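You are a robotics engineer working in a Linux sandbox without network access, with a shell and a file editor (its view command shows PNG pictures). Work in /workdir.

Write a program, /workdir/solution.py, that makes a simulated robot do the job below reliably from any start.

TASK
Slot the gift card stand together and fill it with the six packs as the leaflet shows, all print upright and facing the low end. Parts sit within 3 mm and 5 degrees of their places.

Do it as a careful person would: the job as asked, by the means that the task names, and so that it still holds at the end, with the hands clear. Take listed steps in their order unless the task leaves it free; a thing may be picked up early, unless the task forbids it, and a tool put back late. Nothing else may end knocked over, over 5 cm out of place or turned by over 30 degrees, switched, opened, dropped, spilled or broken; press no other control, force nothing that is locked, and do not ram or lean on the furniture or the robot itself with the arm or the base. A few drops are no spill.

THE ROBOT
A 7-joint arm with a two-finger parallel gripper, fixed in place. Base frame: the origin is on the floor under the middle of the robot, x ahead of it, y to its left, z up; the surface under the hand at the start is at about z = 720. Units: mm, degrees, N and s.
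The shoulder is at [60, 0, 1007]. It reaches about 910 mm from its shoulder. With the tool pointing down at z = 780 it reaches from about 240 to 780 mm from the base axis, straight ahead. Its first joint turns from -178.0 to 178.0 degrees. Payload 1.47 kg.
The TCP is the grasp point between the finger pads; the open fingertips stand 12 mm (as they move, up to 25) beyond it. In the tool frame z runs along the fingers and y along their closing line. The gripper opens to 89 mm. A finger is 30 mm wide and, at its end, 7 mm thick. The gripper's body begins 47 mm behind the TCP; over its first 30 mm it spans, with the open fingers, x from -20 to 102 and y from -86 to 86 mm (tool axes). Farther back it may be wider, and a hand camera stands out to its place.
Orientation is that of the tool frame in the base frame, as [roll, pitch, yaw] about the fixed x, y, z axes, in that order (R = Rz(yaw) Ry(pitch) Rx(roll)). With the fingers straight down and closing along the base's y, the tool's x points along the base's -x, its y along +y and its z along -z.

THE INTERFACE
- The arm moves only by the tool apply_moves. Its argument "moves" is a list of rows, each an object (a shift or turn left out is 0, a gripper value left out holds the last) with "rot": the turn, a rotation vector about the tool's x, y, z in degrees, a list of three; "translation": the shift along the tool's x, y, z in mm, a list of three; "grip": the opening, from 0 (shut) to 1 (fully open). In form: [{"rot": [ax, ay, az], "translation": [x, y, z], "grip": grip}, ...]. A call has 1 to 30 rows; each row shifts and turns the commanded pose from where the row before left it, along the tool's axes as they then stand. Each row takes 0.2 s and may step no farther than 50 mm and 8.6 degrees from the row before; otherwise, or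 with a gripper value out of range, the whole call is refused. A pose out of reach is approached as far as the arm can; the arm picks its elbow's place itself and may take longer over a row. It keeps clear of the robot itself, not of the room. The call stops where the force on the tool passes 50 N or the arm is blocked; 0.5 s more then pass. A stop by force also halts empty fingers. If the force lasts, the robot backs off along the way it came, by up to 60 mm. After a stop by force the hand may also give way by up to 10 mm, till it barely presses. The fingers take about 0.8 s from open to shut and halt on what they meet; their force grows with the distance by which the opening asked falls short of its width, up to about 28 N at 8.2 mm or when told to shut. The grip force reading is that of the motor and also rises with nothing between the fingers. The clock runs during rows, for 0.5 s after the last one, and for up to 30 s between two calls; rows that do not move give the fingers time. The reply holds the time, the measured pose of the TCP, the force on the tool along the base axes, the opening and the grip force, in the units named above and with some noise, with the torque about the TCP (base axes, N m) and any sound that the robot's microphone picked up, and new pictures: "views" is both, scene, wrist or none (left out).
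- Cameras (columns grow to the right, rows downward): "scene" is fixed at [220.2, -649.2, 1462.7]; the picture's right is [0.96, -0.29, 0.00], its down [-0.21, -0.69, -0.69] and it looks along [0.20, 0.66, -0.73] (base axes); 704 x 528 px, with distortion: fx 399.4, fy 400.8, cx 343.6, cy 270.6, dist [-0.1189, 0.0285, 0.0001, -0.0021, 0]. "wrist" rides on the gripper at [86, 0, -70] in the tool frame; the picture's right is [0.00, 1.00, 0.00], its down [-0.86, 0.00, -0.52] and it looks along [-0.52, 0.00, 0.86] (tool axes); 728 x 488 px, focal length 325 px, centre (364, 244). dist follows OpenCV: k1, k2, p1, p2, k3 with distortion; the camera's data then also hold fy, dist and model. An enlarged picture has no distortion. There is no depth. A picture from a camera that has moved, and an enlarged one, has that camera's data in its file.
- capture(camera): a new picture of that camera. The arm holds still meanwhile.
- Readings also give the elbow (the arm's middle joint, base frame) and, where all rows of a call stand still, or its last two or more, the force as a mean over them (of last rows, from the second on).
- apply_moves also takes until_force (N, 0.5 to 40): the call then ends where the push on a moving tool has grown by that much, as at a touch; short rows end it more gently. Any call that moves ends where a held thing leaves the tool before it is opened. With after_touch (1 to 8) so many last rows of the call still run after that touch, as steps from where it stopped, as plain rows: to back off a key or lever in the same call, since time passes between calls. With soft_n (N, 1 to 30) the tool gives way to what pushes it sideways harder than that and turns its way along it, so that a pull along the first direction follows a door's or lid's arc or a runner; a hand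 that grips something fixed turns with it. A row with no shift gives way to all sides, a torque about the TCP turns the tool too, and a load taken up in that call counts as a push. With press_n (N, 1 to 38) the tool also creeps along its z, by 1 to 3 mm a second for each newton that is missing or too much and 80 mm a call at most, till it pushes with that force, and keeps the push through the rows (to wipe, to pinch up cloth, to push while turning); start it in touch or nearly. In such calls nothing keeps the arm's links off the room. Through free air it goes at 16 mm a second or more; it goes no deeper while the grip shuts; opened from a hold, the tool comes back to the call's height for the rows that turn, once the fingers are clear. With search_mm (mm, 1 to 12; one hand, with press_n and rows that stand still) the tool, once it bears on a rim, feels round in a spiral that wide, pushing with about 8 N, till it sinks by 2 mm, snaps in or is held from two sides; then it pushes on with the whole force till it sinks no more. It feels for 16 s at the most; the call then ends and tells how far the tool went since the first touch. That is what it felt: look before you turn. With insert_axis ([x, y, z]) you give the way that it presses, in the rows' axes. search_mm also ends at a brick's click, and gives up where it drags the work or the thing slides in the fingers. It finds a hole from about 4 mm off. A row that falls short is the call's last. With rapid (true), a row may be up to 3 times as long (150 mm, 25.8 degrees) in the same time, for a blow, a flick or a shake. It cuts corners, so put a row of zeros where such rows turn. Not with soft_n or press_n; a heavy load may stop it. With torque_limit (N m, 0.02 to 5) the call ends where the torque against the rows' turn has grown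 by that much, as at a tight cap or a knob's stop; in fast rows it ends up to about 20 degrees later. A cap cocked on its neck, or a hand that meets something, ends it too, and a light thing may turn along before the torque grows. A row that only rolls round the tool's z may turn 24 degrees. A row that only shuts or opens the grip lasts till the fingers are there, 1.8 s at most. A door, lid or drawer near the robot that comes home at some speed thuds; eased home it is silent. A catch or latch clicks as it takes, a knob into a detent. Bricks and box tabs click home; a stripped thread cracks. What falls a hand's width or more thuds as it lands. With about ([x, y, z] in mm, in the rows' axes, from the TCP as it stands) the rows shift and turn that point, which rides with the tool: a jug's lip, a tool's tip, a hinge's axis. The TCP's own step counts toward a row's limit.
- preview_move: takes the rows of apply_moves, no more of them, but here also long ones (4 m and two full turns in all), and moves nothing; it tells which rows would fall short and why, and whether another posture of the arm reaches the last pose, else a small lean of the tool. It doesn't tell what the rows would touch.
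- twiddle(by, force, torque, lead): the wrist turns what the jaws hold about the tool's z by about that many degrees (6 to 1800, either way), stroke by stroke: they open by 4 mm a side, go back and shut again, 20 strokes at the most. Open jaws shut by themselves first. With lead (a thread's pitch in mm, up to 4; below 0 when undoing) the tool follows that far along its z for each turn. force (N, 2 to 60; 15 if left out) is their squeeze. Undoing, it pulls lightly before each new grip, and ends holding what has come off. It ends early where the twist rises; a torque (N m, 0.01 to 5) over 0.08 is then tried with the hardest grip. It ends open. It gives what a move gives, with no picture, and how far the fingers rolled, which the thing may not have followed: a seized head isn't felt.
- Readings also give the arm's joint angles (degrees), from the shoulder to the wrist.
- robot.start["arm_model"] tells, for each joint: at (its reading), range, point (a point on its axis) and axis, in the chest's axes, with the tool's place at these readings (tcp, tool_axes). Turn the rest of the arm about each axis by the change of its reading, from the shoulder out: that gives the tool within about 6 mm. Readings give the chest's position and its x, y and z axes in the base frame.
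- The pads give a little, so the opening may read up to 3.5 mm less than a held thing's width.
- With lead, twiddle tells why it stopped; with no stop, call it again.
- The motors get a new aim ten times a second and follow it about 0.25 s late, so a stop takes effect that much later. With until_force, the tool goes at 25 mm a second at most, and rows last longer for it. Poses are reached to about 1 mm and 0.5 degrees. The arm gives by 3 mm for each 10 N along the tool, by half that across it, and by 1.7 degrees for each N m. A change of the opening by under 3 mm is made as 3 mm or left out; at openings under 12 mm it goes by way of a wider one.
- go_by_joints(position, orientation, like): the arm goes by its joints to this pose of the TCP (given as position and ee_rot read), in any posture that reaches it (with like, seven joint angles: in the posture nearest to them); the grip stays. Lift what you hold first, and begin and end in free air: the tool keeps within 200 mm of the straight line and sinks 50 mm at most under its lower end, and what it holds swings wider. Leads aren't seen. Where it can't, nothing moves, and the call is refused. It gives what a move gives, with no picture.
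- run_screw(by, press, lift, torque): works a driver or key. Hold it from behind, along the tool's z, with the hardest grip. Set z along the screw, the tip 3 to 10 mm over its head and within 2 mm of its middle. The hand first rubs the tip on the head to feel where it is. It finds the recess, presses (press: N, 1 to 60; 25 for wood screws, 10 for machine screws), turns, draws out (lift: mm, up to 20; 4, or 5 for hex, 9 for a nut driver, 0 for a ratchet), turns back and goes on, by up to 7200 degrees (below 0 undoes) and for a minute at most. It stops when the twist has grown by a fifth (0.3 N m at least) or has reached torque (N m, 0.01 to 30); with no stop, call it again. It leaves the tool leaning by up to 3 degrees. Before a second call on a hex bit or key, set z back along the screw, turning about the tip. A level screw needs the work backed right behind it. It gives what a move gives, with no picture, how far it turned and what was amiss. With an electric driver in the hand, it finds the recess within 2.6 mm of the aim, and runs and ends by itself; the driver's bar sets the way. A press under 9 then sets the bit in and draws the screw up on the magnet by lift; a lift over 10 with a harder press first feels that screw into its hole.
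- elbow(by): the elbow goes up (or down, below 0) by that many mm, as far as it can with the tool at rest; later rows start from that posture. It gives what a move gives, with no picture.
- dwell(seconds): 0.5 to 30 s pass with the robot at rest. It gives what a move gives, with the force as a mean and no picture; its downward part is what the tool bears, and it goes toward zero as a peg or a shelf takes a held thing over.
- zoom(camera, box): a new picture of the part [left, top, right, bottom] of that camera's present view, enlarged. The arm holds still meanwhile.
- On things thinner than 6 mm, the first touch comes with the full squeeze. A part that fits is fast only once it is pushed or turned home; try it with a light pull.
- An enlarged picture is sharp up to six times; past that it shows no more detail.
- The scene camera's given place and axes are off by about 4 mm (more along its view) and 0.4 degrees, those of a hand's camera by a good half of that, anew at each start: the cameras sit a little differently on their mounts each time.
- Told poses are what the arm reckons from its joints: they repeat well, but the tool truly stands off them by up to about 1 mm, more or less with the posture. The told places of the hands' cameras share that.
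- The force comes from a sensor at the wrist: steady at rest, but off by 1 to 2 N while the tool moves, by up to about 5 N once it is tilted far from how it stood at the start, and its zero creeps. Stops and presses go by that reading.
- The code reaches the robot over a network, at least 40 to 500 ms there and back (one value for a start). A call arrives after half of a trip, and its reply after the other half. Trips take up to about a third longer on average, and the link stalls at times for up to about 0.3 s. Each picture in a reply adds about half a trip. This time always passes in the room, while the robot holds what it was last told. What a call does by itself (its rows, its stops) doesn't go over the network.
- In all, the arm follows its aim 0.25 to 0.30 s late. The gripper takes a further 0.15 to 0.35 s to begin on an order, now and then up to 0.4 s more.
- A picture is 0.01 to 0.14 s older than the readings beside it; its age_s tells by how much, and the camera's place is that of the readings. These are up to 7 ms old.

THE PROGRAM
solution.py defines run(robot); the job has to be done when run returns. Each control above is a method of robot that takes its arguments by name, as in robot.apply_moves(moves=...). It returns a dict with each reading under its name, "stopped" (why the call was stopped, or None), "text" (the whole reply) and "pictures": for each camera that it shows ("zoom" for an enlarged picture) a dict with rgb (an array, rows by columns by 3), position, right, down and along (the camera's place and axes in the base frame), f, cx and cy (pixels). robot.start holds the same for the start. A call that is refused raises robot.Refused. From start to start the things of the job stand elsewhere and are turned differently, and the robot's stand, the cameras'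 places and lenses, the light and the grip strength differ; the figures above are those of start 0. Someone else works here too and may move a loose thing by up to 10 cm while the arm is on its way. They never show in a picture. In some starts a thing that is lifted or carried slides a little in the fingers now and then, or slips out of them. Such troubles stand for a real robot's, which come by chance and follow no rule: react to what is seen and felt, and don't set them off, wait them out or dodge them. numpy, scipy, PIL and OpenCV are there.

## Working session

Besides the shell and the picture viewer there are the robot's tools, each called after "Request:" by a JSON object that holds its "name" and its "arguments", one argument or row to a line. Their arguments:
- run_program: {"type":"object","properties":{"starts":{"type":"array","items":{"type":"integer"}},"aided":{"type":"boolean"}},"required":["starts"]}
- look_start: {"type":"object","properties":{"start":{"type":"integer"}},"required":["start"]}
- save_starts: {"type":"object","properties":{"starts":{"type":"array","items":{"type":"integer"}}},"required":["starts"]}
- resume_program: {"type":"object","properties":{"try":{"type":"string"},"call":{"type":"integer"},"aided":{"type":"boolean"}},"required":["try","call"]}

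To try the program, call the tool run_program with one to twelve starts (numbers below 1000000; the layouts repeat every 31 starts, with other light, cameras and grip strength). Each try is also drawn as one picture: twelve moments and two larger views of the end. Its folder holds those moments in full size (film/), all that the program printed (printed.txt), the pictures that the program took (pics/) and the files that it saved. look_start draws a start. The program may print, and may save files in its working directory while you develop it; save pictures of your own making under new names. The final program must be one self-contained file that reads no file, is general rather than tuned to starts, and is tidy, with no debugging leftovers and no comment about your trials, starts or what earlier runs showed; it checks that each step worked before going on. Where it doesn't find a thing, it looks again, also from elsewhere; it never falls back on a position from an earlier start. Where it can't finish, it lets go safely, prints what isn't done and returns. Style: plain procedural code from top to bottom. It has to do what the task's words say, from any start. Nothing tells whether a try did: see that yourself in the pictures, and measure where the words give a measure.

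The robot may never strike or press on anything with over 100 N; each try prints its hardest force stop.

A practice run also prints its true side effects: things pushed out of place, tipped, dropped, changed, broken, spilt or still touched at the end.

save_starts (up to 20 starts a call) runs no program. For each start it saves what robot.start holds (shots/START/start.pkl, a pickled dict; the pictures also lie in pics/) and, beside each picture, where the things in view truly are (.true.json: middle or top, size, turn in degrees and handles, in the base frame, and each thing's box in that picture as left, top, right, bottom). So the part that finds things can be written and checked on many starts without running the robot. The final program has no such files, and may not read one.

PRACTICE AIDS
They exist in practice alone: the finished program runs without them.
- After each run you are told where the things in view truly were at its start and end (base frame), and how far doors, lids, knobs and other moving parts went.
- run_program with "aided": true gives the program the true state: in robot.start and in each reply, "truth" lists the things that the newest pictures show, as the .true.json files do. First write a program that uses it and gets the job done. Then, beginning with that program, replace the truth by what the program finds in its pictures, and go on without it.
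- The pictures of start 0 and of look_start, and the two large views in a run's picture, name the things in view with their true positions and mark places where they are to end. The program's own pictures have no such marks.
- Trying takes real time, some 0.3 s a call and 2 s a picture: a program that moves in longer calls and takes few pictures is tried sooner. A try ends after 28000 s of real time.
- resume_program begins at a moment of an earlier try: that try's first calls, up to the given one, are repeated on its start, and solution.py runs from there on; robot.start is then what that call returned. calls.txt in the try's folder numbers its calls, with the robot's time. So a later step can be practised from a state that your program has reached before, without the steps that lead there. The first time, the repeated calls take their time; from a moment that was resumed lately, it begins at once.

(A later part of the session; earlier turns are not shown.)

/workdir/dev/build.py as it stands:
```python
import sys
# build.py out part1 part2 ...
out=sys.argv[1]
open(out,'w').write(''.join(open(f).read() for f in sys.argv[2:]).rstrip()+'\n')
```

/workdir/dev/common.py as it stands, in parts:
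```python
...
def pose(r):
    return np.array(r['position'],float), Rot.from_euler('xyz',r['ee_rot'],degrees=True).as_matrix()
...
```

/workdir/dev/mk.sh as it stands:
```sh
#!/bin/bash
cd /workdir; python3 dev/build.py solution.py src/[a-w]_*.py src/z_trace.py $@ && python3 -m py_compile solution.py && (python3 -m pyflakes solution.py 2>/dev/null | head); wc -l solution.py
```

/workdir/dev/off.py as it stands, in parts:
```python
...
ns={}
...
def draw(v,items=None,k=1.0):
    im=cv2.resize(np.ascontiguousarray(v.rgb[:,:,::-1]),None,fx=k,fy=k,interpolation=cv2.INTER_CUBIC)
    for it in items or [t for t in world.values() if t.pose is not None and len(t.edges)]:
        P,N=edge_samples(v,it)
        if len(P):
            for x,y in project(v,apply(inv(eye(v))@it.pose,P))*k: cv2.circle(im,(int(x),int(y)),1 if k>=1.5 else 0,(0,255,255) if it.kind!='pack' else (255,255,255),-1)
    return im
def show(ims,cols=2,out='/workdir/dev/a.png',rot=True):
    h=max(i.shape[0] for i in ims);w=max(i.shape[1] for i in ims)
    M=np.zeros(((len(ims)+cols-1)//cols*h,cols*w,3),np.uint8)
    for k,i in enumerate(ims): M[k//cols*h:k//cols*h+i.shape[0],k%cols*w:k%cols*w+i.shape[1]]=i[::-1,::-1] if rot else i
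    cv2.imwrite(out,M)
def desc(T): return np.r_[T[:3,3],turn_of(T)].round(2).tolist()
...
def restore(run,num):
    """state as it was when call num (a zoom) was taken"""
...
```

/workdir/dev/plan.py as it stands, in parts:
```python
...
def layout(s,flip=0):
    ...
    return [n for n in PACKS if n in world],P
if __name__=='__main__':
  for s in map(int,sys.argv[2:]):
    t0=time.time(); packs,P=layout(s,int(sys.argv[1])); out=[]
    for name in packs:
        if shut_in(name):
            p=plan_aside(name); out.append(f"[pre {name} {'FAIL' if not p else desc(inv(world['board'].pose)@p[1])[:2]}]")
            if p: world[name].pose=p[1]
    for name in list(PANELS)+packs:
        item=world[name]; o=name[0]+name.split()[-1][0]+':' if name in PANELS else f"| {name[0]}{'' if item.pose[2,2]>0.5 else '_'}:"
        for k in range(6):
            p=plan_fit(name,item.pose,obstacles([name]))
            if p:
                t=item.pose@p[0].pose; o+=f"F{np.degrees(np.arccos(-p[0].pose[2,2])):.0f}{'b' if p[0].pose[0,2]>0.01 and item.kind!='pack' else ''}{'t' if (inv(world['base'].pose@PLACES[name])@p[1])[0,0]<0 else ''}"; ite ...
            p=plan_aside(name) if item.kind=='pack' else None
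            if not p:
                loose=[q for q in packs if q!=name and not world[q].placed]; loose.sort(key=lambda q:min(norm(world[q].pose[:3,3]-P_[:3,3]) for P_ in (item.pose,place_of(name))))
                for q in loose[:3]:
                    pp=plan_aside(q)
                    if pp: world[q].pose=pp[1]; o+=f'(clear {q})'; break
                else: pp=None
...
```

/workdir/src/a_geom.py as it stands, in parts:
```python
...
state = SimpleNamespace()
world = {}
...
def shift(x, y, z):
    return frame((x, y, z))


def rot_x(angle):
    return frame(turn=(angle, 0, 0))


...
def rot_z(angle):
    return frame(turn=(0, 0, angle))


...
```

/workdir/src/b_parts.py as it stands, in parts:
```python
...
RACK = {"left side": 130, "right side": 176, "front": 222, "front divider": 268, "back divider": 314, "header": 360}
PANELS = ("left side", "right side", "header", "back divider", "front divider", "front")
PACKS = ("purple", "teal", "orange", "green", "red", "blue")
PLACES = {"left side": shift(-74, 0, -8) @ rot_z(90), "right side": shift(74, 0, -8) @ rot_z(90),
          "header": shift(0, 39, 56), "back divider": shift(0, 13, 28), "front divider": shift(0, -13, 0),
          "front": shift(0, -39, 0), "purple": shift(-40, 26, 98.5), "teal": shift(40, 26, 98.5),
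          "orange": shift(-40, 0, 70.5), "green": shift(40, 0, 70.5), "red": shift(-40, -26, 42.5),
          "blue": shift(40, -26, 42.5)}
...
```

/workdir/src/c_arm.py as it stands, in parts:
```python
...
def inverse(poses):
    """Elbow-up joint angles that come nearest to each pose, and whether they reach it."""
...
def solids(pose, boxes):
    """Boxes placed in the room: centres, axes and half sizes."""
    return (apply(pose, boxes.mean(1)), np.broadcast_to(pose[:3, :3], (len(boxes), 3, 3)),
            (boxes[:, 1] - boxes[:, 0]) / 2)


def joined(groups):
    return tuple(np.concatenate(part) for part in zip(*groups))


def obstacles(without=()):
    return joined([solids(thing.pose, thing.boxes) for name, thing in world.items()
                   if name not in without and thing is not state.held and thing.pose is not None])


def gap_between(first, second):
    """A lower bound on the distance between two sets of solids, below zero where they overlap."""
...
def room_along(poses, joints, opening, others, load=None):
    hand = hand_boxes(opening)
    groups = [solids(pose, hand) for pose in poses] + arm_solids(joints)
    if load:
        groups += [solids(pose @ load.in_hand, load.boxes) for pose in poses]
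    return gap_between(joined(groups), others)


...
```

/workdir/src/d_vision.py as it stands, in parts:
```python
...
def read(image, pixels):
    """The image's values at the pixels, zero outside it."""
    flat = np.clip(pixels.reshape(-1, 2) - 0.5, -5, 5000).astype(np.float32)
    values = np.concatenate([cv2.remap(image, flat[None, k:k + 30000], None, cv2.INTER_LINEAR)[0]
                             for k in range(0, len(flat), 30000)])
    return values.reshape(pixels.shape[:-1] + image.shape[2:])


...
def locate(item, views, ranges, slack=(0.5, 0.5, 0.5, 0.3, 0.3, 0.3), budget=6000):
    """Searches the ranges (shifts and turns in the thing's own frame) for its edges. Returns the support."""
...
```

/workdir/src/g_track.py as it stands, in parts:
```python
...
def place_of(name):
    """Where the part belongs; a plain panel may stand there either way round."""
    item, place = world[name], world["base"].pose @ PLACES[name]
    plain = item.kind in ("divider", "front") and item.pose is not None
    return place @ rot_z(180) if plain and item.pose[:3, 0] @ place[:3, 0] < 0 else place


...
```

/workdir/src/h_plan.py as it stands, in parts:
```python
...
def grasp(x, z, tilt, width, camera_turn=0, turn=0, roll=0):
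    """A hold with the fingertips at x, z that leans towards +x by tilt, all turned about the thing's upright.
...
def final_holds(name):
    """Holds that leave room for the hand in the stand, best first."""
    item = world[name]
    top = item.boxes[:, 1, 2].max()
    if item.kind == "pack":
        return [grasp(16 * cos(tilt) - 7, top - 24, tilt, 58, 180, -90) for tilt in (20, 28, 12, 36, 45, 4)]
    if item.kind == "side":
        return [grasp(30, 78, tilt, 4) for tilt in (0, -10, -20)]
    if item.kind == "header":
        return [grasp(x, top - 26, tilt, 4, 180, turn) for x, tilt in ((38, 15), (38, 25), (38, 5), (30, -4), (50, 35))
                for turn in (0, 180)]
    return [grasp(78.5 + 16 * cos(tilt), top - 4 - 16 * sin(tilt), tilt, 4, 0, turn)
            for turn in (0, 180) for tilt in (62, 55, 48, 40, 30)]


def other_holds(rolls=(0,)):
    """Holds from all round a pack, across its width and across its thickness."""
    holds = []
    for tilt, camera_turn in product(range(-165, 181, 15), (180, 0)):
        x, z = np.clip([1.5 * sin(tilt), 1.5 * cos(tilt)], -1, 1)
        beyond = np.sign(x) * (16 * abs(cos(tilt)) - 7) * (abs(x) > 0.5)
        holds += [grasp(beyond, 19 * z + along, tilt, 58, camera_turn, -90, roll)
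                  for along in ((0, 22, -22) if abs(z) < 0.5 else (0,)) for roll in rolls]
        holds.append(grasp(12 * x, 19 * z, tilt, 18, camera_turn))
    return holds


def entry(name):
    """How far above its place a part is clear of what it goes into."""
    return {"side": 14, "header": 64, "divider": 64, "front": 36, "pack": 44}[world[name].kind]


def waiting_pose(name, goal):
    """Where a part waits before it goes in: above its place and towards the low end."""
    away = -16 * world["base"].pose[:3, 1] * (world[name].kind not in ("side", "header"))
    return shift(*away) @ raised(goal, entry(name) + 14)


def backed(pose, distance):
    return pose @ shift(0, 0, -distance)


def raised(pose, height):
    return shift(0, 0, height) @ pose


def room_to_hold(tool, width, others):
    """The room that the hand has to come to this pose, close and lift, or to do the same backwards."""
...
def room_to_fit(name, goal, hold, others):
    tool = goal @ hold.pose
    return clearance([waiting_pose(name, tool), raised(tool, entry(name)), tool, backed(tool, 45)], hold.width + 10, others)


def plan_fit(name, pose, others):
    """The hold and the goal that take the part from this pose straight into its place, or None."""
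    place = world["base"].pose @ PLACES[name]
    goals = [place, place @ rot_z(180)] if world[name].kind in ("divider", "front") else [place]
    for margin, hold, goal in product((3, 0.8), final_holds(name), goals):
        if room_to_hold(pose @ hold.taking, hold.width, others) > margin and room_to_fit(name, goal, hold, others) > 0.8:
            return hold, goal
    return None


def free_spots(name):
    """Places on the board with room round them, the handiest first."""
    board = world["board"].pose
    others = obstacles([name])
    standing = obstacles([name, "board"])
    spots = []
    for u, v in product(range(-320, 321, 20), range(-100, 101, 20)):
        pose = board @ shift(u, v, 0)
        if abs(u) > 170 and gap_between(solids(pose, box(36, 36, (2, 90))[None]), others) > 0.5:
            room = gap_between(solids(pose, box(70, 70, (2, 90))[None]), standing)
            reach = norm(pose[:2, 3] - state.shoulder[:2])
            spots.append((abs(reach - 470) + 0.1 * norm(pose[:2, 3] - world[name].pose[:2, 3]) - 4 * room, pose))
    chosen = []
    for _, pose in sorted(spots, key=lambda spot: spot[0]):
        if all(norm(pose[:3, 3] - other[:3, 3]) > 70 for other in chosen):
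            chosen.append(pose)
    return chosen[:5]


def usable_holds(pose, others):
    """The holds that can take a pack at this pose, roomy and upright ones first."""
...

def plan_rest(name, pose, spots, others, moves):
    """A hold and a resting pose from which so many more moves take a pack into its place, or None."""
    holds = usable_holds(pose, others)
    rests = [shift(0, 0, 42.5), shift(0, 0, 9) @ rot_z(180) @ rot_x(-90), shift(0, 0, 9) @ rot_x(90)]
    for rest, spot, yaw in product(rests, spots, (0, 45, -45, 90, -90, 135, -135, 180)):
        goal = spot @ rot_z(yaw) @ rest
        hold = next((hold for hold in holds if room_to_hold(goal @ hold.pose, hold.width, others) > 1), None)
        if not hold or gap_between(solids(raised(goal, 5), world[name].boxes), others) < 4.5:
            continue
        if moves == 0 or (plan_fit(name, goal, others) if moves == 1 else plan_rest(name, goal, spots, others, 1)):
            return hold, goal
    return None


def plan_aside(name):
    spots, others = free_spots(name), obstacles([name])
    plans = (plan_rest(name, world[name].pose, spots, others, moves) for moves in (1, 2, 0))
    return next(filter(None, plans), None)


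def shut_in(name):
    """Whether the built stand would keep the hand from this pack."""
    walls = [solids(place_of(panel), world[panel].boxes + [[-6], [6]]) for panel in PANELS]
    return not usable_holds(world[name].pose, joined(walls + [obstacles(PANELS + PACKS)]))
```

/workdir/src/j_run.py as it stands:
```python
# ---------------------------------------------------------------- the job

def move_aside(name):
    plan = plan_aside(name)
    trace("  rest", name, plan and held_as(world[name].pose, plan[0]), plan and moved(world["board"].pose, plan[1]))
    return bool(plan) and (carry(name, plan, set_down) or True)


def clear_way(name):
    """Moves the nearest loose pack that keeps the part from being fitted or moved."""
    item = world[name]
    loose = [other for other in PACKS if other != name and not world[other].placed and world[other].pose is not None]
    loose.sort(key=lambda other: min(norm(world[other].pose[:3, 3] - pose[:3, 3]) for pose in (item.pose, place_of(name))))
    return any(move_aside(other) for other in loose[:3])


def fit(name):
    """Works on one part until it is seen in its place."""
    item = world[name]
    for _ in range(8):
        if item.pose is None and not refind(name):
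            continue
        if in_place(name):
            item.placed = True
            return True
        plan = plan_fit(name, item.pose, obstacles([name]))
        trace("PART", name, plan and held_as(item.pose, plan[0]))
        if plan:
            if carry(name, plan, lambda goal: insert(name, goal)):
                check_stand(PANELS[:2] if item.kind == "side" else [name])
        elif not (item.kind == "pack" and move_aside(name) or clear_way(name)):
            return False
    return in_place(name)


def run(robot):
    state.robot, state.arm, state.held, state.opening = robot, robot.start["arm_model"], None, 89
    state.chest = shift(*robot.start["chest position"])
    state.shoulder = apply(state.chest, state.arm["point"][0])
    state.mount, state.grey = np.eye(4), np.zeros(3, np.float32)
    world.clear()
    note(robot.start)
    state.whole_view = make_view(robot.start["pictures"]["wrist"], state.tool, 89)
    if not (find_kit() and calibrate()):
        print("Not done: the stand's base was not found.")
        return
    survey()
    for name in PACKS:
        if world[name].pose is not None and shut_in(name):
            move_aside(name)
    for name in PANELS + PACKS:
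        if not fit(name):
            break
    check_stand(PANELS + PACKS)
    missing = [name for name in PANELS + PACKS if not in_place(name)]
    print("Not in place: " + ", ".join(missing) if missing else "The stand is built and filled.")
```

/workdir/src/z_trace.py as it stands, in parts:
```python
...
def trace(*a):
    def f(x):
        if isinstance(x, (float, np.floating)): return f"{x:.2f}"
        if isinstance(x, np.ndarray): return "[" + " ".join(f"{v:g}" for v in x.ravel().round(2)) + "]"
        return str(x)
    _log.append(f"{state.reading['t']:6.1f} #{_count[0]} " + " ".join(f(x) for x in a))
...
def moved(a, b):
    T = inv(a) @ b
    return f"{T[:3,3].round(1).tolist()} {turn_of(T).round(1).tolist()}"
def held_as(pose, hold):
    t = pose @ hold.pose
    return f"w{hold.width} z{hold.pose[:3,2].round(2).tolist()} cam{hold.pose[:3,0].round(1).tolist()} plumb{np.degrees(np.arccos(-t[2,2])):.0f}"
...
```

```bash
cd /workdir/dev; cat > q.py <<'E'
from plan import *
packs,P=layout(10); name='header'; it=world[name]; print(desc(world['base'].pose))
for n in PANELS[:2]: world[n].pose=place_of(n)
print([(round(a),round(b)) for a,b in state.arm['range']])
for x in (60,38,0,-38,-60):
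  o=''
  for tilt in (-30,-20,-10,0,10,20,30):
    h=grasp(x,126,tilt,4,180)
    tool=place_of(name)@h.pose; j,r=inverse([waiting_pose(name, tool), raised(tool, entry(name)), tool, backed(tool, 45)])
    t=it.pose@h.pose; j2,r2=inverse([backed(t,55),t,raised(t,35)])
    o+=f" {''.join(map(str,r2*1))}/{''.join(map(str,r*1))}({j2[0,3]:.0f},{j[0,3]:.0f})"
  print(x,o)
packs,P=layout(9); B=world['board'].pose
p=plan_aside('purple'); world['purple'].pose=p[1]; print(desc(inv(B)@p[1]))
for n in PANELS: world[n].pose=place_of(n); world[n].placed=True
print([desc(inv(B)@s)[:2] for s in free_spots('purple')],[ns['held_as'](p[1],h) for h in usable_holds(p[1],obstacles(['purple']))])
E
python3 q.py | cut -c1-370
```

```text
[590.73, 271.84, 745.0, 0.0, 0.0, -45.0]
[(-175, 175), (-116, 118), (-175, 175), (-3, 181), (-175, 175), (-95, 178), (-175, 175)]
60  000/1111(36,73) 000/1111(36,66) 000/1111(36,58) 000/1111(36,45) 111/0011(53,36) 111/0000(71,36) 111/0000(82,36)
38  000/1111(36,74) 000/1111(36,68) 000/1111(36,61) 000/1111(36,51) 111/0111(42,36) 111/0010(66,36) 111/0000(78,36)
0  000/1111(36,75) 000/1111(36,71) 000/1111(36,65) 000/1111(36,58) 000/1111(36,48) 111/0111(54,36) 111/0010(70,36)
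-38  000/1111(36,76) 000/1111(36,72) 000/1111(36,68) 000/1111(36,63) 000/1111(36,56) 000/1111(36,48) 111/1111(60,38)
-60  000/1111(36,76) 000/1111(36,73) 000/1111(36,69) 000/1111(36,65) 000/1111(36,60) 000/1111(36,54) 111/1111(52,47)
[180.0, 100.0, 9.0, -69.28, -69.28, 69.28]
[[-180.0, -100.0], [180.0, 40.0], [-320.0, -100.0], [260.0, 40.0], [220.0, 100.0]] []
```

```bash
cd /workdir; python3 - <<'E'
s=open('src/h_plan.py').read()
s=s.replace('''        return [grasp(x, top - 26, tilt, 4, 180, turn) for x, tilt in ((38, 15), (38, 25), (38, 5), (30, -4), (50, 35))
                for turn in (0, 180)]''','''        return [grasp(x, top - 36, tilt, 4, 180, turn) for x, tilt in ((38, 15), (38, 25), (30, 11), (0, 18), (-10, 21))
                for turn in (0, 180)]''')
s=s.replace('''for along in ((0, 22, -22) if abs(z) < 0.5 else (0,)) for roll in rolls]''','''for along, roll in (product((0, 22, -22), rolls) if abs(z) < 0.5 else [(0, 0)])]''')
old=s[s.index('def plan_rest'):]
new='''def built(without):
    """The obstacles as they will be once the stand is built, with some extra room round its panels."""
    walls = [solids(place_of(panel), world[panel].boxes + [[-5], [5]]) for panel in PANELS]
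    return joined(walls + [obstacles(PANELS + tuple(without))])


def plan_rest(name, pose, spots, others, moves):
    """A hold and a resting pose from which so many more moves take a pack into its place, or None."""
    holds, later = usable_holds(pose, others), built([name])
    rests = [shift(0, 0, 42.5), shift(0, 0, 9) @ rot_z(180) @ rot_x(-90), shift(0, 0, 9) @ rot_x(90)]
    for rest, spot, yaw in product(rests, spots, (0, 45, -45, 90, -90, 135, -135, 180)):
        goal = spot @ rot_z(yaw) @ rest
        hold = next((hold for hold in holds if room_to_hold(goal @ hold.pose, hold.width, others) > 1), None)
        if not hold or gap_between(solids(raised(goal, 5), world[name].boxes), others) < 4.5:
            continue
        if moves == 0 or (plan_fit(name, goal, later, obstacles(PACKS)) if moves == 1 else plan_rest(name, goal, spots, later, 1)):
            return hold, goal
    return None


def plan_aside(name):
    spots, others = free_spots(name), obstacles([name])
    plans = (plan_rest(name, world[name].pose, spots, others, moves) for moves in (1, 2, 0))
    return next(filter(None, plans), None)


def in_the_way(name):
    """The loose packs that keep the hand from the part or from its place, the likeliest first."""
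    item = world[name]
    loose = [other for other in PACKS if other != name and not world[other].placed and world[other].pose is not None]
    loose.sort(key=lambda other: min(norm(world[other].pose[:3, 3] - pose[:3, 3]) for pose in (item.pose, place_of(name))))

    def free_without(names):
        others = obstacles([name] + names)
        return usable_holds(item.pose, others) if item.kind == "pack" else plan_fit(name, item.pose, others, others)

    return [other for other in loose if free_without([other])] or loose[:3] * bool(free_without(loose))


'''
s=s.replace(old,new)
s=s.replace('''def plan_fit(name, pose, others):''','''def plan_fit(name, pose, others, at_stand):''').replace("room_to_fit(name, goal, hold, others) > 0.8","room_to_fit(name, goal, hold, at_stand) > 0.8")
open('src/h_plan.py','w').write(s)
s=open('src/j_run.py').read()
old=s[:s.index('def fit(')]
new='''# ---------------------------------------------------------------- the job

def move_aside(name):
    """Tries to move a pack into the open. False where there is no way to."""
    plan = plan_aside(name)
    trace("ASIDE", name, plan and held_as(world[name].pose, plan[0]), plan and moved(world["board"].pose, plan[1]))
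    if plan:
        carry(name, plan, set_down)
    return bool(plan)


def make_way(name):
    """Moves the pack itself, or else one that is in the part's way."""
    return world[name].kind == "pack" and move_aside(name) or any(map(move_aside, in_the_way(name)))


'''
s=s.replace(old,new)
s=s.replace('''        plan = plan_fit(name, item.pose, obstacles([name]))''','''        others = obstacles([name])
        plan = plan_fit(name, item.pose, others, others)''')
s=s.replace('''        elif not (item.kind == "pack" and move_aside(name) or clear_way(name)):''','''        elif not make_way(name):''')
s=s.replace('''    for name in PACKS:
        if world[name].pose is not None and shut_in(name):
            move_aside(name)
''','''    for name in PACKS * 3:
        if world[name].pose is not None and not usable_holds(world[name].pose, built(PACKS)):
            make_way(name)
''')
open('src/j_run.py','w').write(s)
s=open('dev/plan.py').read()
old=s[s.index("if __name__"):]
new='''if __name__=='__main__':
  def carry(name,plan,put):
    world[name].pose=plan[1]; L=inv(world['board'].pose)@plan[1]; out[-1]+=f"({name[0]}{'R' if L[2,2]>0.5 else 'L'}{'' if np.allclose(plan[0].pose,plan[0].taking) else '~'})"
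  ns['carry']=carry; ns['trace']=lambda *a:None
  for s in map(int,sys.argv[2:]):
    t0=time.time(); packs,P=layout(s,int(sys.argv[1])); out=['pre']
    for name in packs*3:
        if not usable_holds(world[name].pose,built(PACKS)) and not make_way(name): out[-1]+='FAIL'
    for name in list(PANELS)+packs:
        item=world[name]; out.append(name[0]+name.split()[-1][0]+':' if name in PANELS else f"| {name[0]}{'' if item.pose[2,2]>0.5 else '_'}:")
        for k in range(6):
            o=obstacles([name]); p=plan_fit(name,item.pose,o,o)
            if p:
                out[-1]+=f"F{np.degrees(np.arccos(-p[0].pose[2,2])):.0f}{'b' if p[0].pose[0,2]>0.01 and item.kind!='pack' else ''}{'t' if (inv(world['base'].pose@PLACES[name])@p[1])[0,0]<0 else ''}"; item.pose=p[1]; break
            if not make_way(name): break
        if not p: out[-1]+='FAIL'; item.pose=world['base'].pose@PLACES[name]
        item.placed=True
    print(s,f'{time.time()-t0:.0f}s',' '.join(out),flush=True)
'''
open('dev/plan.py','w').write(s.replace(old,new))
E
cd dev; (python3 plan.py 0 $(seq 0 30) > p0.txt 2>&1 &) ; python3 plan.py 3 $(seq 0 30) > p1.txt 2>&1; sleep 20; grep -E "FAIL|Error|pre\(|\)\(|~|^10" p0.txt | cut -c1-190; grep -E "FAIL|Error" p1.txt; wc -l p0.txt p1.txt
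```

```text
0 6s pre ls:F0 rs:F0 hh:F15 bd:F62t fd:F62 ff:F62 | p:F20 | t:F20 | o:F20 | g_:(gL)(gL)F28 | r:F12 | b:F36
1 8s pre ls:F0 rs:F0 hh:F15 bd:F62 fd:F62 ff:F62 | p:(pR)F20 | t_:(tL)(tR)F20 | o:F20 | g:(gR)F12 | r:F12 | b:F12
6 9s pre ls:F0 rs:F0 hh:F15 bd:F62t fd:F48t ff:F48 | p_:(pL)(pR)F20 | t:F20 | o:F20 | g:(gR)F12 | r:F12 | b_:(bR)F20
9 12s pre(pL) ls:F0 rs:F0 hh:F15 bd:F62t fd:F40 ff:F48 | p_:(pR)F20 | t:(tR)F12 | o:F20 | g:(gR)F12 | r:F12 | b:F20
10 7s pre ls:F0 rs:F0 hh:F11 bd:F62t fd:F48t ff:F40 | p:F20 | t:(tR)F12 | o:F20 | g:(gR)F12 | r:F20 | b:(bR)F12
11 11s pre ls:F0 rs:F0 hh:F15 bd:F62 fd:F62 ff:F62 | p:F20 | t_:(tL)(tR)F20 | o:F12 | g:F20 | r_:(rL)(rR)F12 | b:(bR)F12
14 12s pre ls:F0 rs:F0 hh:F15 bd:F62t fd:F55 ff:F62 | p:(pR)F12 | t:F20 | o:F12 | g:F20 | r:F12 | b_:(bL)(bR)F20
16 8s pre ls:F0 rs:F0 hh:F15 bd:F62 fd:F62 ff:F62 | p:(pR)F12 | t:F20 | o:F12 | g_:(gL)(gR)F20 | r:F12 | b:(bR)F12
17 9s pre ls:F0 rs:F0 hh:F15 bd:F62 fd:F62 ff:F62 | p:(pR)F12 | t:(tR)F12 | o_:(oL)(oR)F12 | g:(gR)F12 | r:F12 | b:F12
18 16s pre ls:F0 rs:F0 hh:F15 bd:F62 fd:F62 ff:F62 | p:(pR)F20 | t:F20 | o:F12 | g_:(gL~)(gR)F20 | r:F12 | b_:(bL)(bR)F12
20 9s pre ls:F0 rs:F0 hh:F15 bd:F62t fd:F62 ff:F62 | p:F20 | t_:(bR)(tL)(tL)F28 | o:F20 | g:F20 | r:(rR)F4 | b:F12
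22 12s pre ls:F0 rs:F0 hh:F15 bd:F62t fd:F62 ff:F62 | p_:(pL)(pR)F20 | t:F12 | o:F20 | g:(gR)F12 | r:F12 | b:F20
23 6s pre(gR) ls:F0 rs:F0 hh:F15 bd:F62t fd:F55 ff:F62 | p:(pR)F20 | t:F20 | o:F12 | g:F20 | r:F12 | b:F4
24 12s pre(bR)(tR) ls:F0 rs:F0 hh:F15 bd:F62 fd:F62 ff:F62 | p:F12 | t:F12 | o:(oR)F20 | g:F20 | r:F12 | b:F12
28 11s pre ls:F0 rs:F0 hh:F15 bd:F62t fd:F62 ff:F62 | p_:(pL)(pR)F20 | t:(tR)F12 | o:F20 | g_:F28 | r:F12 | b:F20
  31 p0.txt
  31 p1.txt
  62 total
```

```bash
cd /workdir; bash dev/mk.sh
```

```text
1412 solution.py
```

Request:
{"name": "run_program", "arguments": {
  "starts": [5],
  "aided": true
}}

```text
start 5: the program ran to its end; ended at 637 s after 245 calls; force stops 0; side effects: none; picture: runs/013_start5/film.png
truly, at the start (base frame, mm): stepped side panel middle [470.0, -155.0, 789.0], turned -90.0 degrees; stepped side panel middle [470.0, -201.0, 789.0], turned -90.0 degrees; low front panel middle [470.0, -247.0, 747.0], turned 180.0 degrees; divider panel middle [470.0, -293.0, 761.0], turned 180.0 degrees; divider panel middle [470.0, -339.0, 761.0], turned 180.0 degrees; tall header panel middle [470.0, -385.0, 805.0], turned 180.0 degrees; gift card pack middle [616.0, 47.0, 771.0], turned -27.0 degrees; gift card pack middle [598.0, 266.0, 771.0], turned -174.0 degrees; gift card pack middle [398.0, 187.0, 771.0], turned -146.0 degrees; gift card pack middle [678.0, 171.0, 762.0], turned 79.0 degrees; gift card pack middle [405.0, 298.0, 771.0], turned -148.0 degrees; gift card pack middle [576.0, 153.0, 771.0], turned -40.0 degrees; stepped stand base middle [510.0, -25.0, 771.0], turned -90.0 degrees; card stand kit board middle [510.0, -25.0, 732.0], turned -90.0 degrees
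truly, at the end (base frame, mm): stepped side panel middle [510.0, 49.0, 797.0], turned -90.0 degrees; stepped side panel middle [509.0, -99.0, 797.0], turned -90.0 degrees; low front panel middle [471.0, -25.0, 763.0], turned -90.0 degrees; divider panel middle [497.0, -24.0, 777.0], turned -90.0 degrees; divider panel middle [522.0, -25.0, 805.0], turned -90.0 degrees; tall header panel middle [548.0, -25.0, 877.0], turned -90.0 degrees; gift card pack middle [616.0, 47.0, 771.0], turned -27.0 degrees; gift card pack middle [598.0, 266.0, 771.0], turned -174.0 degrees; gift card pack middle [398.0, 187.0, 771.0], turned -146.0 degrees; gift card pack middle [678.0, 171.0, 762.0], turned 79.0 degrees; gift card pack middle [534.0, 15.0, 843.0], turned -90.0 degrees; gift card pack middle [576.0, 153.0, 771.0], turned -40.0 degrees; stepped stand base middle [510.0, -25.0, 771.0], turned -90.0 degrees; card stand kit board middle [510.0, -25.0, 732.0], turned -90.0 degrees
Not in place: teal, orange, green, red, blue
real 648
```

```bash
cd /workdir; sed -n '/PART/,$p' runs/013_start5/log.txt | cut -c1-150 | grep -v "released"
```

```text
  77.4 #30 PART left side w4 z[0.0, 0.0, -1.0] cam[-1.0, 0.0, -0.0] plumb0
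 113.5 #35   standoff 0.80 [1.3, 0.9, 0.1] [0.6, 0.0, 0.5]
 120.8 #38   gripped 4.10 26.90
 145.9 #44   hold 0.77 [0.6, 0.1, 0.2] [-0.0, 0.5, -0.1]
 145.9 #44   base 0.79 [-0.9, -0.2, 0.4] [-0.0, -0.0, 0.0]
 148.6 #48   hold 0.74 [-0.7, -0.2, 0.8] [-0.1, -0.4, -0.1]
 148.6 #48   base 0.78 [0.8, 0.1, 0.0] [-0.0, -0.0, 0.0]
 153.4 #50   hover e[0.2, 0.2, -0.6] r[0.3, 0.0, -0.1] F[0.0, -0.2, -0.2] T[0.02, 0.0, 0.01] w4.1 
 155.8 #51   down e[-0.1, 0.4, 0.4] r[-0.2, -0.2, 0.4] F[0.1, -0.2, 0.3] T[0.03, 0.03, 0.01] w4.1 
 155.8 #52   hold 0.76 [0.4, -0.1, -0.0] [0.1, -0.1, -0.1]
 155.8 #52   above 0.62
 179.8 #60   base 0.78 [0.0, 0.0, -0.5] [0.0, 0.0, -0.0]
 179.8 #60   placed left side 0.59 [-0.2, 0.0, 0.3] [0.3, -0.1, 0.4]
 179.8 #60 PART right side w4 z[0.0, 0.0, -1.0] cam[-1.0, 0.0, -0.0] plumb0
 185.4 #63   standoff 0.80 [1.7, 0.6, 0.1] [0.4, 0.0, 0.6]
 193.0 #66   gripped 4.10 26.30
 198.4 #69   hold 0.71 [0.4, 0.0, 0.2] [-0.0, -0.1, -0.1]
 198.4 #69   base 0.83 [-0.1, 0.8, 0.4] [-0.0, 0.0, -0.0]
 201.2 #73   hold 0.72 [0.1, -0.1, 0.6] [-0.1, 0.1, -0.1]
 201.2 #73   base 0.80 [-0.1, 0.4, 0.1] [-0.0, 0.0, -0.0]
 206.1 #75   hover e[0.2, 0.1, -0.5] r[0.1, 0.3, -0.1] F[-0.4, -0.1, -0.3] T[0.0, -0.06, -0.0] w4.1 
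 208.5 #76   down e[0.0, 2.4, 3.5] r[0.4, -0.2, -0.1] F[-0.6, 2.6, 4.5] T[-0.07, 0.04, -0.03] w4.1 
 208.5 #77   hold 0.73 [0.5, 0.0, -0.2] [0.3, 3.1, -0.2]
 208.5 #77   above 7.25
 211.7 #81   hold 0.71 [-0.2, -0.0, -0.1] [-0.0, -0.2, 0.1]
 211.7 #81   base 0.80 [0.1, -0.2, 0.0] [-0.0, -0.0, 0.0]
 216.6 #83   hover e[0.3, -0.4, -0.0] r[0.2, 0.2, -0.2] F[-0.5, -0.2, -0.3] T[0.02, -0.06, 0.0] w4.1 
 219.0 #84   down e[0.3, 0.0, 0.1] r[0.3, -0.2, -0.2] F[0.0, 0.0, -0.2] T[-0.02, 0.03, -0.0] w4.1 
 219.0 #85   hold 0.72 [-0.2, 0.4, 0.5] [0.0, 0.0, -0.0]
 219.0 #85   above 0.66
 241.6 #92   base 0.80 [0.1, -1.1, -0.5] [0.0, 0.0, -0.0]
 241.6 #92   placed left side 0.59 [-0.3, -0.3, 0.3] [0.1, -0.0, 0.4]
 241.6 #92   placed right side 0.57 [0.4, -0.5, -0.1] [-0.1, -0.1, -0.3]
 241.6 #92 PART header w4 z[-0.26, 0.0, -0.97] cam[1.0, 0.0, -0.3] plumb15
 259.0 #97   standoff 0.74 [0.6, -0.4, 0.1] [-0.3, 0.0, 0.1]
 266.4 #100   gripped 4.10 25.70
 273.9 #103   hold 0.77 [-1.1, -0.8, 0.9] [-0.1, 0.2, -0.2]
 273.9 #103   base 0.74 [-0.3, 0.2, 0.2] [-0.0, -0.0, 0.1]
 275.8 #107   hold 0.77 [0.6, 0.1, 0.8] [0.2, 0.2, -0.1]
 275.8 #107   base 0.75 [-0.0, 0.1, 0.1] [-0.0, 0.0, 0.0]
 280.4 #109   hover e[-0.2, 0.1, -0.3] r[0.4, -0.2, -0.0] F[-0.1, -0.3, -0.6] T[0.02, -0.03, -0.02] w4.1 
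 287.2 #110   down e[1.0, 0.2, 1.7] r[0.2, 0.4, 0.5] F[-0.1, -0.6, 3.1] T[-0.04, 0.12, -0.04] w4.1 
 287.2 #111   hold 0.81 [-0.2, -0.3, 0.1] [-0.1, -0.2, 0.1]
 287.2 #111   above 2.31
 310.6 #118   base 0.79 [0.2, -0.3, -0.5] [0.0, 0.0, -0.1]
 310.6 #118   placed header 0.74 [-0.5, 0.3, -0.1] [-0.2, 0.3, 0.5]
 310.6 #118 PART back divider w4 z[-0.88, 0.0, -0.47] cam[-0.5, 0.0, 0.9] plumb62
 323.2 #123   standoff 0.88 [0.1, 0.6, 0.1] [-1.0, 0.0, 0.3]
 330.8 #126   gripped 4.10 26.00
 339.0 #129   hold 0.80 [-0.4, 0.5, -1.6] [-0.0, -1.3, -0.0]
 339.0 #129   base 0.77 [-0.6, -0.1, 0.0] [-0.0, 0.0, -0.1]
 341.8 #133   hold 0.91 [1.5, 0.2, 3.0] [0.0, -0.8, -0.0]
 341.8 #133   base 0.76 [1.8, 0.7, 0.1] [-0.0, 0.0, 0.4]
 347.1 #135   hover e[0.3, -0.3, -0.9] r[-0.2, -0.0, -0.1] F[-0.2, -0.7, -0.8] T[-0.01, 0.04, -0.1] w4.1 
       #137 apply_moves: stopped in row 6: the force on the tool changed by as much as was asked; the commanded pose now lies on the row's line, as fa
 354.1 #137   down e[0.9, -0.9, 16.7] r[-0.2, 0.3, -0.0] F[-0.2, -0.8, -0.2] T[-0.02, 0.04, -0.09] w4.1 stopped in row 6: the force on the tool change
 354.1 #138   hold 0.85 [-1.2, -0.1, -2.0] [-0.1, 0.6, 0.5]
 354.1 #138   above 17.68
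 359.9 #142   hold 0.88 [0.2, -0.1, -0.2] [-0.2, 0.0, -0.2]
 359.9 #142   base 0.75 [-0.3, 0.0, 0.0] [-0.0, 0.0, 0.1]
 364.5 #144   hover e[-0.8, 0.4, 0.2] r[0.3, 0.4, -0.1] F[-0.1, -0.7, -0.7] T[-0.01, 0.04, -0.11] w4.1 
 372.5 #146   down e[0.5, -0.3, 0.5] r[-0.2, 0.1, -0.2] F[-0.1, -0.7, -0.8] T[-0.01, 0.05, -0.1] w4.1 
 372.5 #147   hold 0.87 [-0.1, 0.0, 0.4] [0.0, 0.0, -0.1]
 372.5 #147   above 1.31
 398.5 #154   base 0.81 [-0.5, -0.5, -0.3] [0.0, 0.0, -0.3]
 398.5 #154   placed back divider 0.82 [-0.1, -0.2, 0.7] [-0.1, -0.0, -0.3]
 398.5 #154 PART front divider w4 z[-0.88, 0.0, -0.47] cam[-0.5, 0.0, 0.9] plumb62
 413.0 #159   standoff 0.88 [-0.1, 0.4, 0.1] [-1.3, 0.0, 0.2]
 420.5 #162   gripped 4.10 25.90
 430.5 #166   hold 0.76 [-0.3, 0.3, -1.4] [-0.0, 0.3, -0.1]
 430.5 #166   base 0.70 [-0.7, 0.2, 0.0] [-0.0, 0.0, 0.1]
 433.7 #170   hold 0.89 [0.4, 0.4, 2.2] [0.0, -0.4, 0.0]
 433.7 #170   base 0.75 [1.2, 0.6, 0.2] [-0.0, 0.0, 0.0]
 439.0 #172   hover e[-0.2, -0.0, -0.4] r[-0.4, -0.2, 0.3] F[-0.2, -0.6, -0.5] T[-0.01, -0.01, -0.08] w4.1 
 447.0 #174   down e[-0.1, 0.6, 1.2] r[0.0, -0.1, -0.2] F[-0.2, -1.3, 2.8] T[-0.03, 0.07, -0.07] w4.1 
 447.0 #175   hold 0.90 [-0.5, -0.2, -1.9] [-0.0, 0.4, 0.0]
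 447.0 #175   above 0.41
 472.8 #182   base 0.81 [-0.8, -0.9, -0.3] [0.0, 0.0, -0.1]
 472.8 #182   placed front divider 0.80 [-0.9, -0.0, 0.6] [-0.3, 0.4, 0.0]
 472.8 #182 PART front w4 z[-0.88, 0.0, -0.47] cam[-0.5, 0.0, 0.9] plumb62
       #186 elbow: out of reach, approached as far as the arm can: row 1
 487.7 #187   standoff 0.83 [0.2, 1.1, 0.1] [-1.5, 0.0, 0.4]
 495.2 #190   gripped 4.10 25.80
 504.1 #193   hold 0.87 [-0.8, 0.5, -2.3] [-0.1, -3.0, -0.0]
 504.1 #193   base 0.52 [-0.3, 0.6, 0.0] [-0.0, 0.0, 0.2]
 509.3 #198   hold 0.87 [0.1, -0.1, 0.3] [0.0, -0.2, 0.0]
 509.3 #198   base 0.78 [1.3, 0.5, -0.1] [-0.0, 0.0, 0.1]
 514.8 #200   hover e[0.4, 0.1, 0.4] r[-0.1, 0.1, 0.3] F[-0.1, -0.4, -0.4] T[-0.03, -0.0, -0.06] w4.1 
 519.2 #201   down e[-1.0, -0.2, 0.2] r[-0.1, 0.1, -0.2] F[0.0, -0.6, -0.6] T[-0.02, 0.09, -0.09] w4.1 
 519.2 #202   hold 0.86 [-0.0, 0.0, -0.2] [-0.0, 0.2, -0.0]
 519.2 #202   above 0.75
 544.1 #209   base 0.84 [-1.2, -0.9, 0.1] [0.0, -0.0, -0.3]
 544.1 #209   placed front 0.85 [-0.2, -0.4, 1.5] [0.0, 0.3, -0.0]
 544.1 #209 PART purple w58 z[-0.0, 0.34, -0.94] cam[0.0, -0.9, -0.3] plumb20
 558.1 #213   standoff 0.86 [0.6, 2.4, -0.6] [-0.0, -0.0, 0.0]
 558.1 #213 print purple [1 0.4 nan nan] 0 True
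 566.5 #216   gripped 58.10 27.20
 574.3 #219   hold 0.81 [-0.2, 0.4, 0.6] [-0.4, -0.0, -0.0]
 574.3 #219   base 0.72 [0.1, -0.9, 0.1] [-0.0, 0.0, 0.1]
 577.2 #221   hold 0.86 [0.3, -0.5, 0.6] [0.2, -0.1, -0.1]
 577.2 #221   base 0.59 [0.2, 1.5, 0.2] [-0.0, -0.0, 0.0]
 581.1 #223   hover e[0.1, 0.1, 0.2] r[-0.0, -0.0, 0.2] F[0.0, -0.4, -0.3] T[-0.01, -0.03, -0.01] w58.1 
 586.1 #224   down e[-0.3, -0.5, 1.6] r[-0.0, -0.0, 0.2] F[0.0, 0.0, -0.4] T[-0.05, -0.03, -0.01] w58.1 
 586.1 #225   hold 0.88 [0.1, -0.6, -0.3] [-0.3, 0.0, -0.0]
 586.1 #225   above 1.23
 608.3 #232   base 0.76 [0.2, -0.6, -0.1] [0.0, 0.0, -0.2]
 608.3 #232   placed purple 0.77 [-0.5, -0.2, -0.2] [1.4, 0.1, 0.1]
 608.3 #232 PART teal w58 z[-0.0, 0.07, -1.0] cam[0.0, -1.0, -0.1] plumb4
 610.7 #233 PART teal w58 z[-0.0, 0.07, -1.0] cam[0.0, -1.0, -0.1] plumb4
 612.1 #234 PART teal w58 z[-0.0, 0.07, -1.0] cam[0.0, -1.0, -0.1] plumb4
 613.6 #235 PART teal w58 z[-0.0, 0.07, -1.0] cam[0.0, -1.0, -0.1] plumb4
 615.0 #236 PART teal w58 z[-0.0, 0.07, -1.0] cam[0.0, -1.0, -0.1] plumb4
 616.4 #237 PART teal w58 z[-0.0, 0.07, -1.0] cam[0.0, -1.0, -0.1] plumb4
 617.8 #238 PART teal w58 z[-0.0, 0.07, -1.0] cam[0.0, -1.0, -0.1] plumb4
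 619.3 #239 PART teal w58 z[-0.0, 0.07, -1.0] cam[0.0, -1.0, -0.1] plumb4
 636.3 #245   base 0.79 [-0.2, -0.1, -0.2] [0.0, 0.0, 0.0]
 636.3 #245   placed left side 0.61 [0.6, 0.6, 0.2] [0.1, -0.1, 0.1]
 636.3 #245   placed right side 0.60 [-0.1, 0.5, -0.1] [-0.0, -0.0, 0.2]
 636.3 #245   placed header 0.80 [-1.2, -0.3, -0.0] [-0.1, 0.5, -0.1]
 636.3 #245   placed back divider 0.83 [-0.8, -0.1, 0.6] [0.0, -0.0, -0.3]
 636.3 #245   placed front divider 0.83 [-1.0, 0.3, 0.5] [0.0, 0.3, 0.1]
 636.3 #245   placed front 0.85 [-0.3, 0.3, 0.3] [0.1, 0.1, -0.2]
 636.3 #245   placed purple 0.78 [-0.4, -0.8, 0.3] [1.3, -0.1, -0.1]
```

View /workdir/runs/013_start5/film.png

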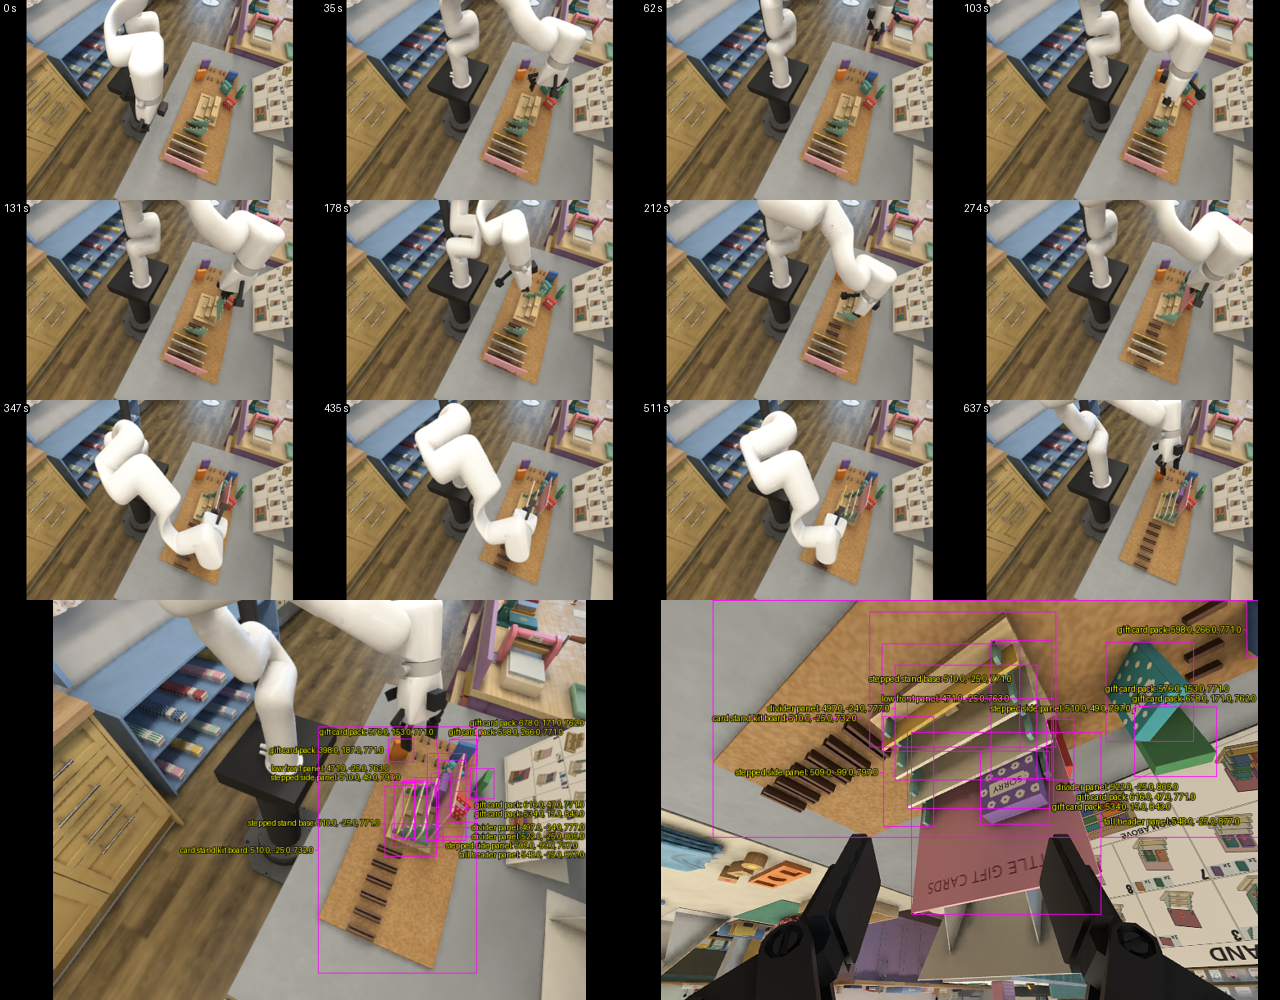

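```bash
cd /workdir/dev; cat > q.py <<'E'
from off import *
ims=[]
for n,name in ((35,'left side'),(63,'right side'),(97,'header'),(123,'back divider'),(159,'front divider'),(187,'front')):
    v=restore('013',n); b=world['board']; it=world[name]; p0=it.pose; b0=b.pose
    truth=shift(510,-25,729)@rot_z(-90)
    sb=locate(b,[v],(2,2,1,0,0,0),(1,1,1,.2,.2,.2)); s=locate(it,[v],(1.5, 2.5, 0, 2, 0, 1),(0.7, 0.7, 0.3, 0.3, 0.1, 0.3))
    print(name,round(sb,2),round(s,2),'survey',desc(inv(truth)@p0)[:3],'board',desc(inv(truth)@b.pose@shift(RACK[name],-40,0))[:3],'panel',desc(inv(truth)@it.pose)[:3])
    if n in(63,): ims.append(draw(v,[it,b],3.0)[:900,800:1400])
for n in (71,72):
    v=restore('013',n); ims.append(draw(v,[state.held,world['base']],2.0)[:900,430:1030])
show(ims,3,rot=False)
v=restore('013',232); state.held=None; world['purple'].pose=place_of('purple')
o=obstacles(['teal']); h,g=plan_fit('teal',world['teal'].pose,o,o); goal=backed(world['teal'].pose@h.taking,55)
state.reading['joint angles']=inverse(state.tool)[0][0]; others=obstacles()
for dz in range(0,300,30):
    p=raised(goal,dz); j,r=inverse(p); print(dz,r,round(room_along([p],j,74,others),1),end=' | ')
print(inverse([state.tool,goal])[0].round())
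E
python3 q.py
```

```text
left side 0.72 0.8 survey [129.47, -41.0, 1.04] board [129.25, -44.19, 3.9] panel [128.6, -39.69, 1.14]
right side 0.73 0.8 survey [175.18, -41.33, 1.04] board [175.45, -44.04, 3.72] panel [174.63, -39.62, 1.14]
header 0.81 0.74 survey [359.7, -41.22, 1.04] board [359.02, -42.17, 3.38] panel [359.29, -41.8, 1.15]
back divider 0.72 0.88 survey [313.72, -41.4, 1.04] board [316.1, -40.52, 0.17] panel [314.36, -41.47, 1.19]
front divider 0.74 0.88 survey [267.76, -41.54, 1.04] board [270.69, -40.59, 0.22] panel [268.17, -41.49, 1.19]
front 0.79 0.83 survey [221.34, -41.38, 1.04] board [223.29, -43.4, 4.32] panel [222.4, -41.55, 1.13]
0 [ True] 19.3 | 30 [ True] 19.5 | 60 [ True] 32.9 | 90 [ True] 40.0 | 120 [ True] 40.0 | 150 [ True] 40.0 | 180 [ True] 40.0 | 210 [ True] 40.0 | 240 [ True] 40.0 | 270 [ True] 40.0 | [[-21. -28.   0. 145.  23.  53. 112.]
 [ 15.  15.   0. 117.   3.  45. 142.]]
```

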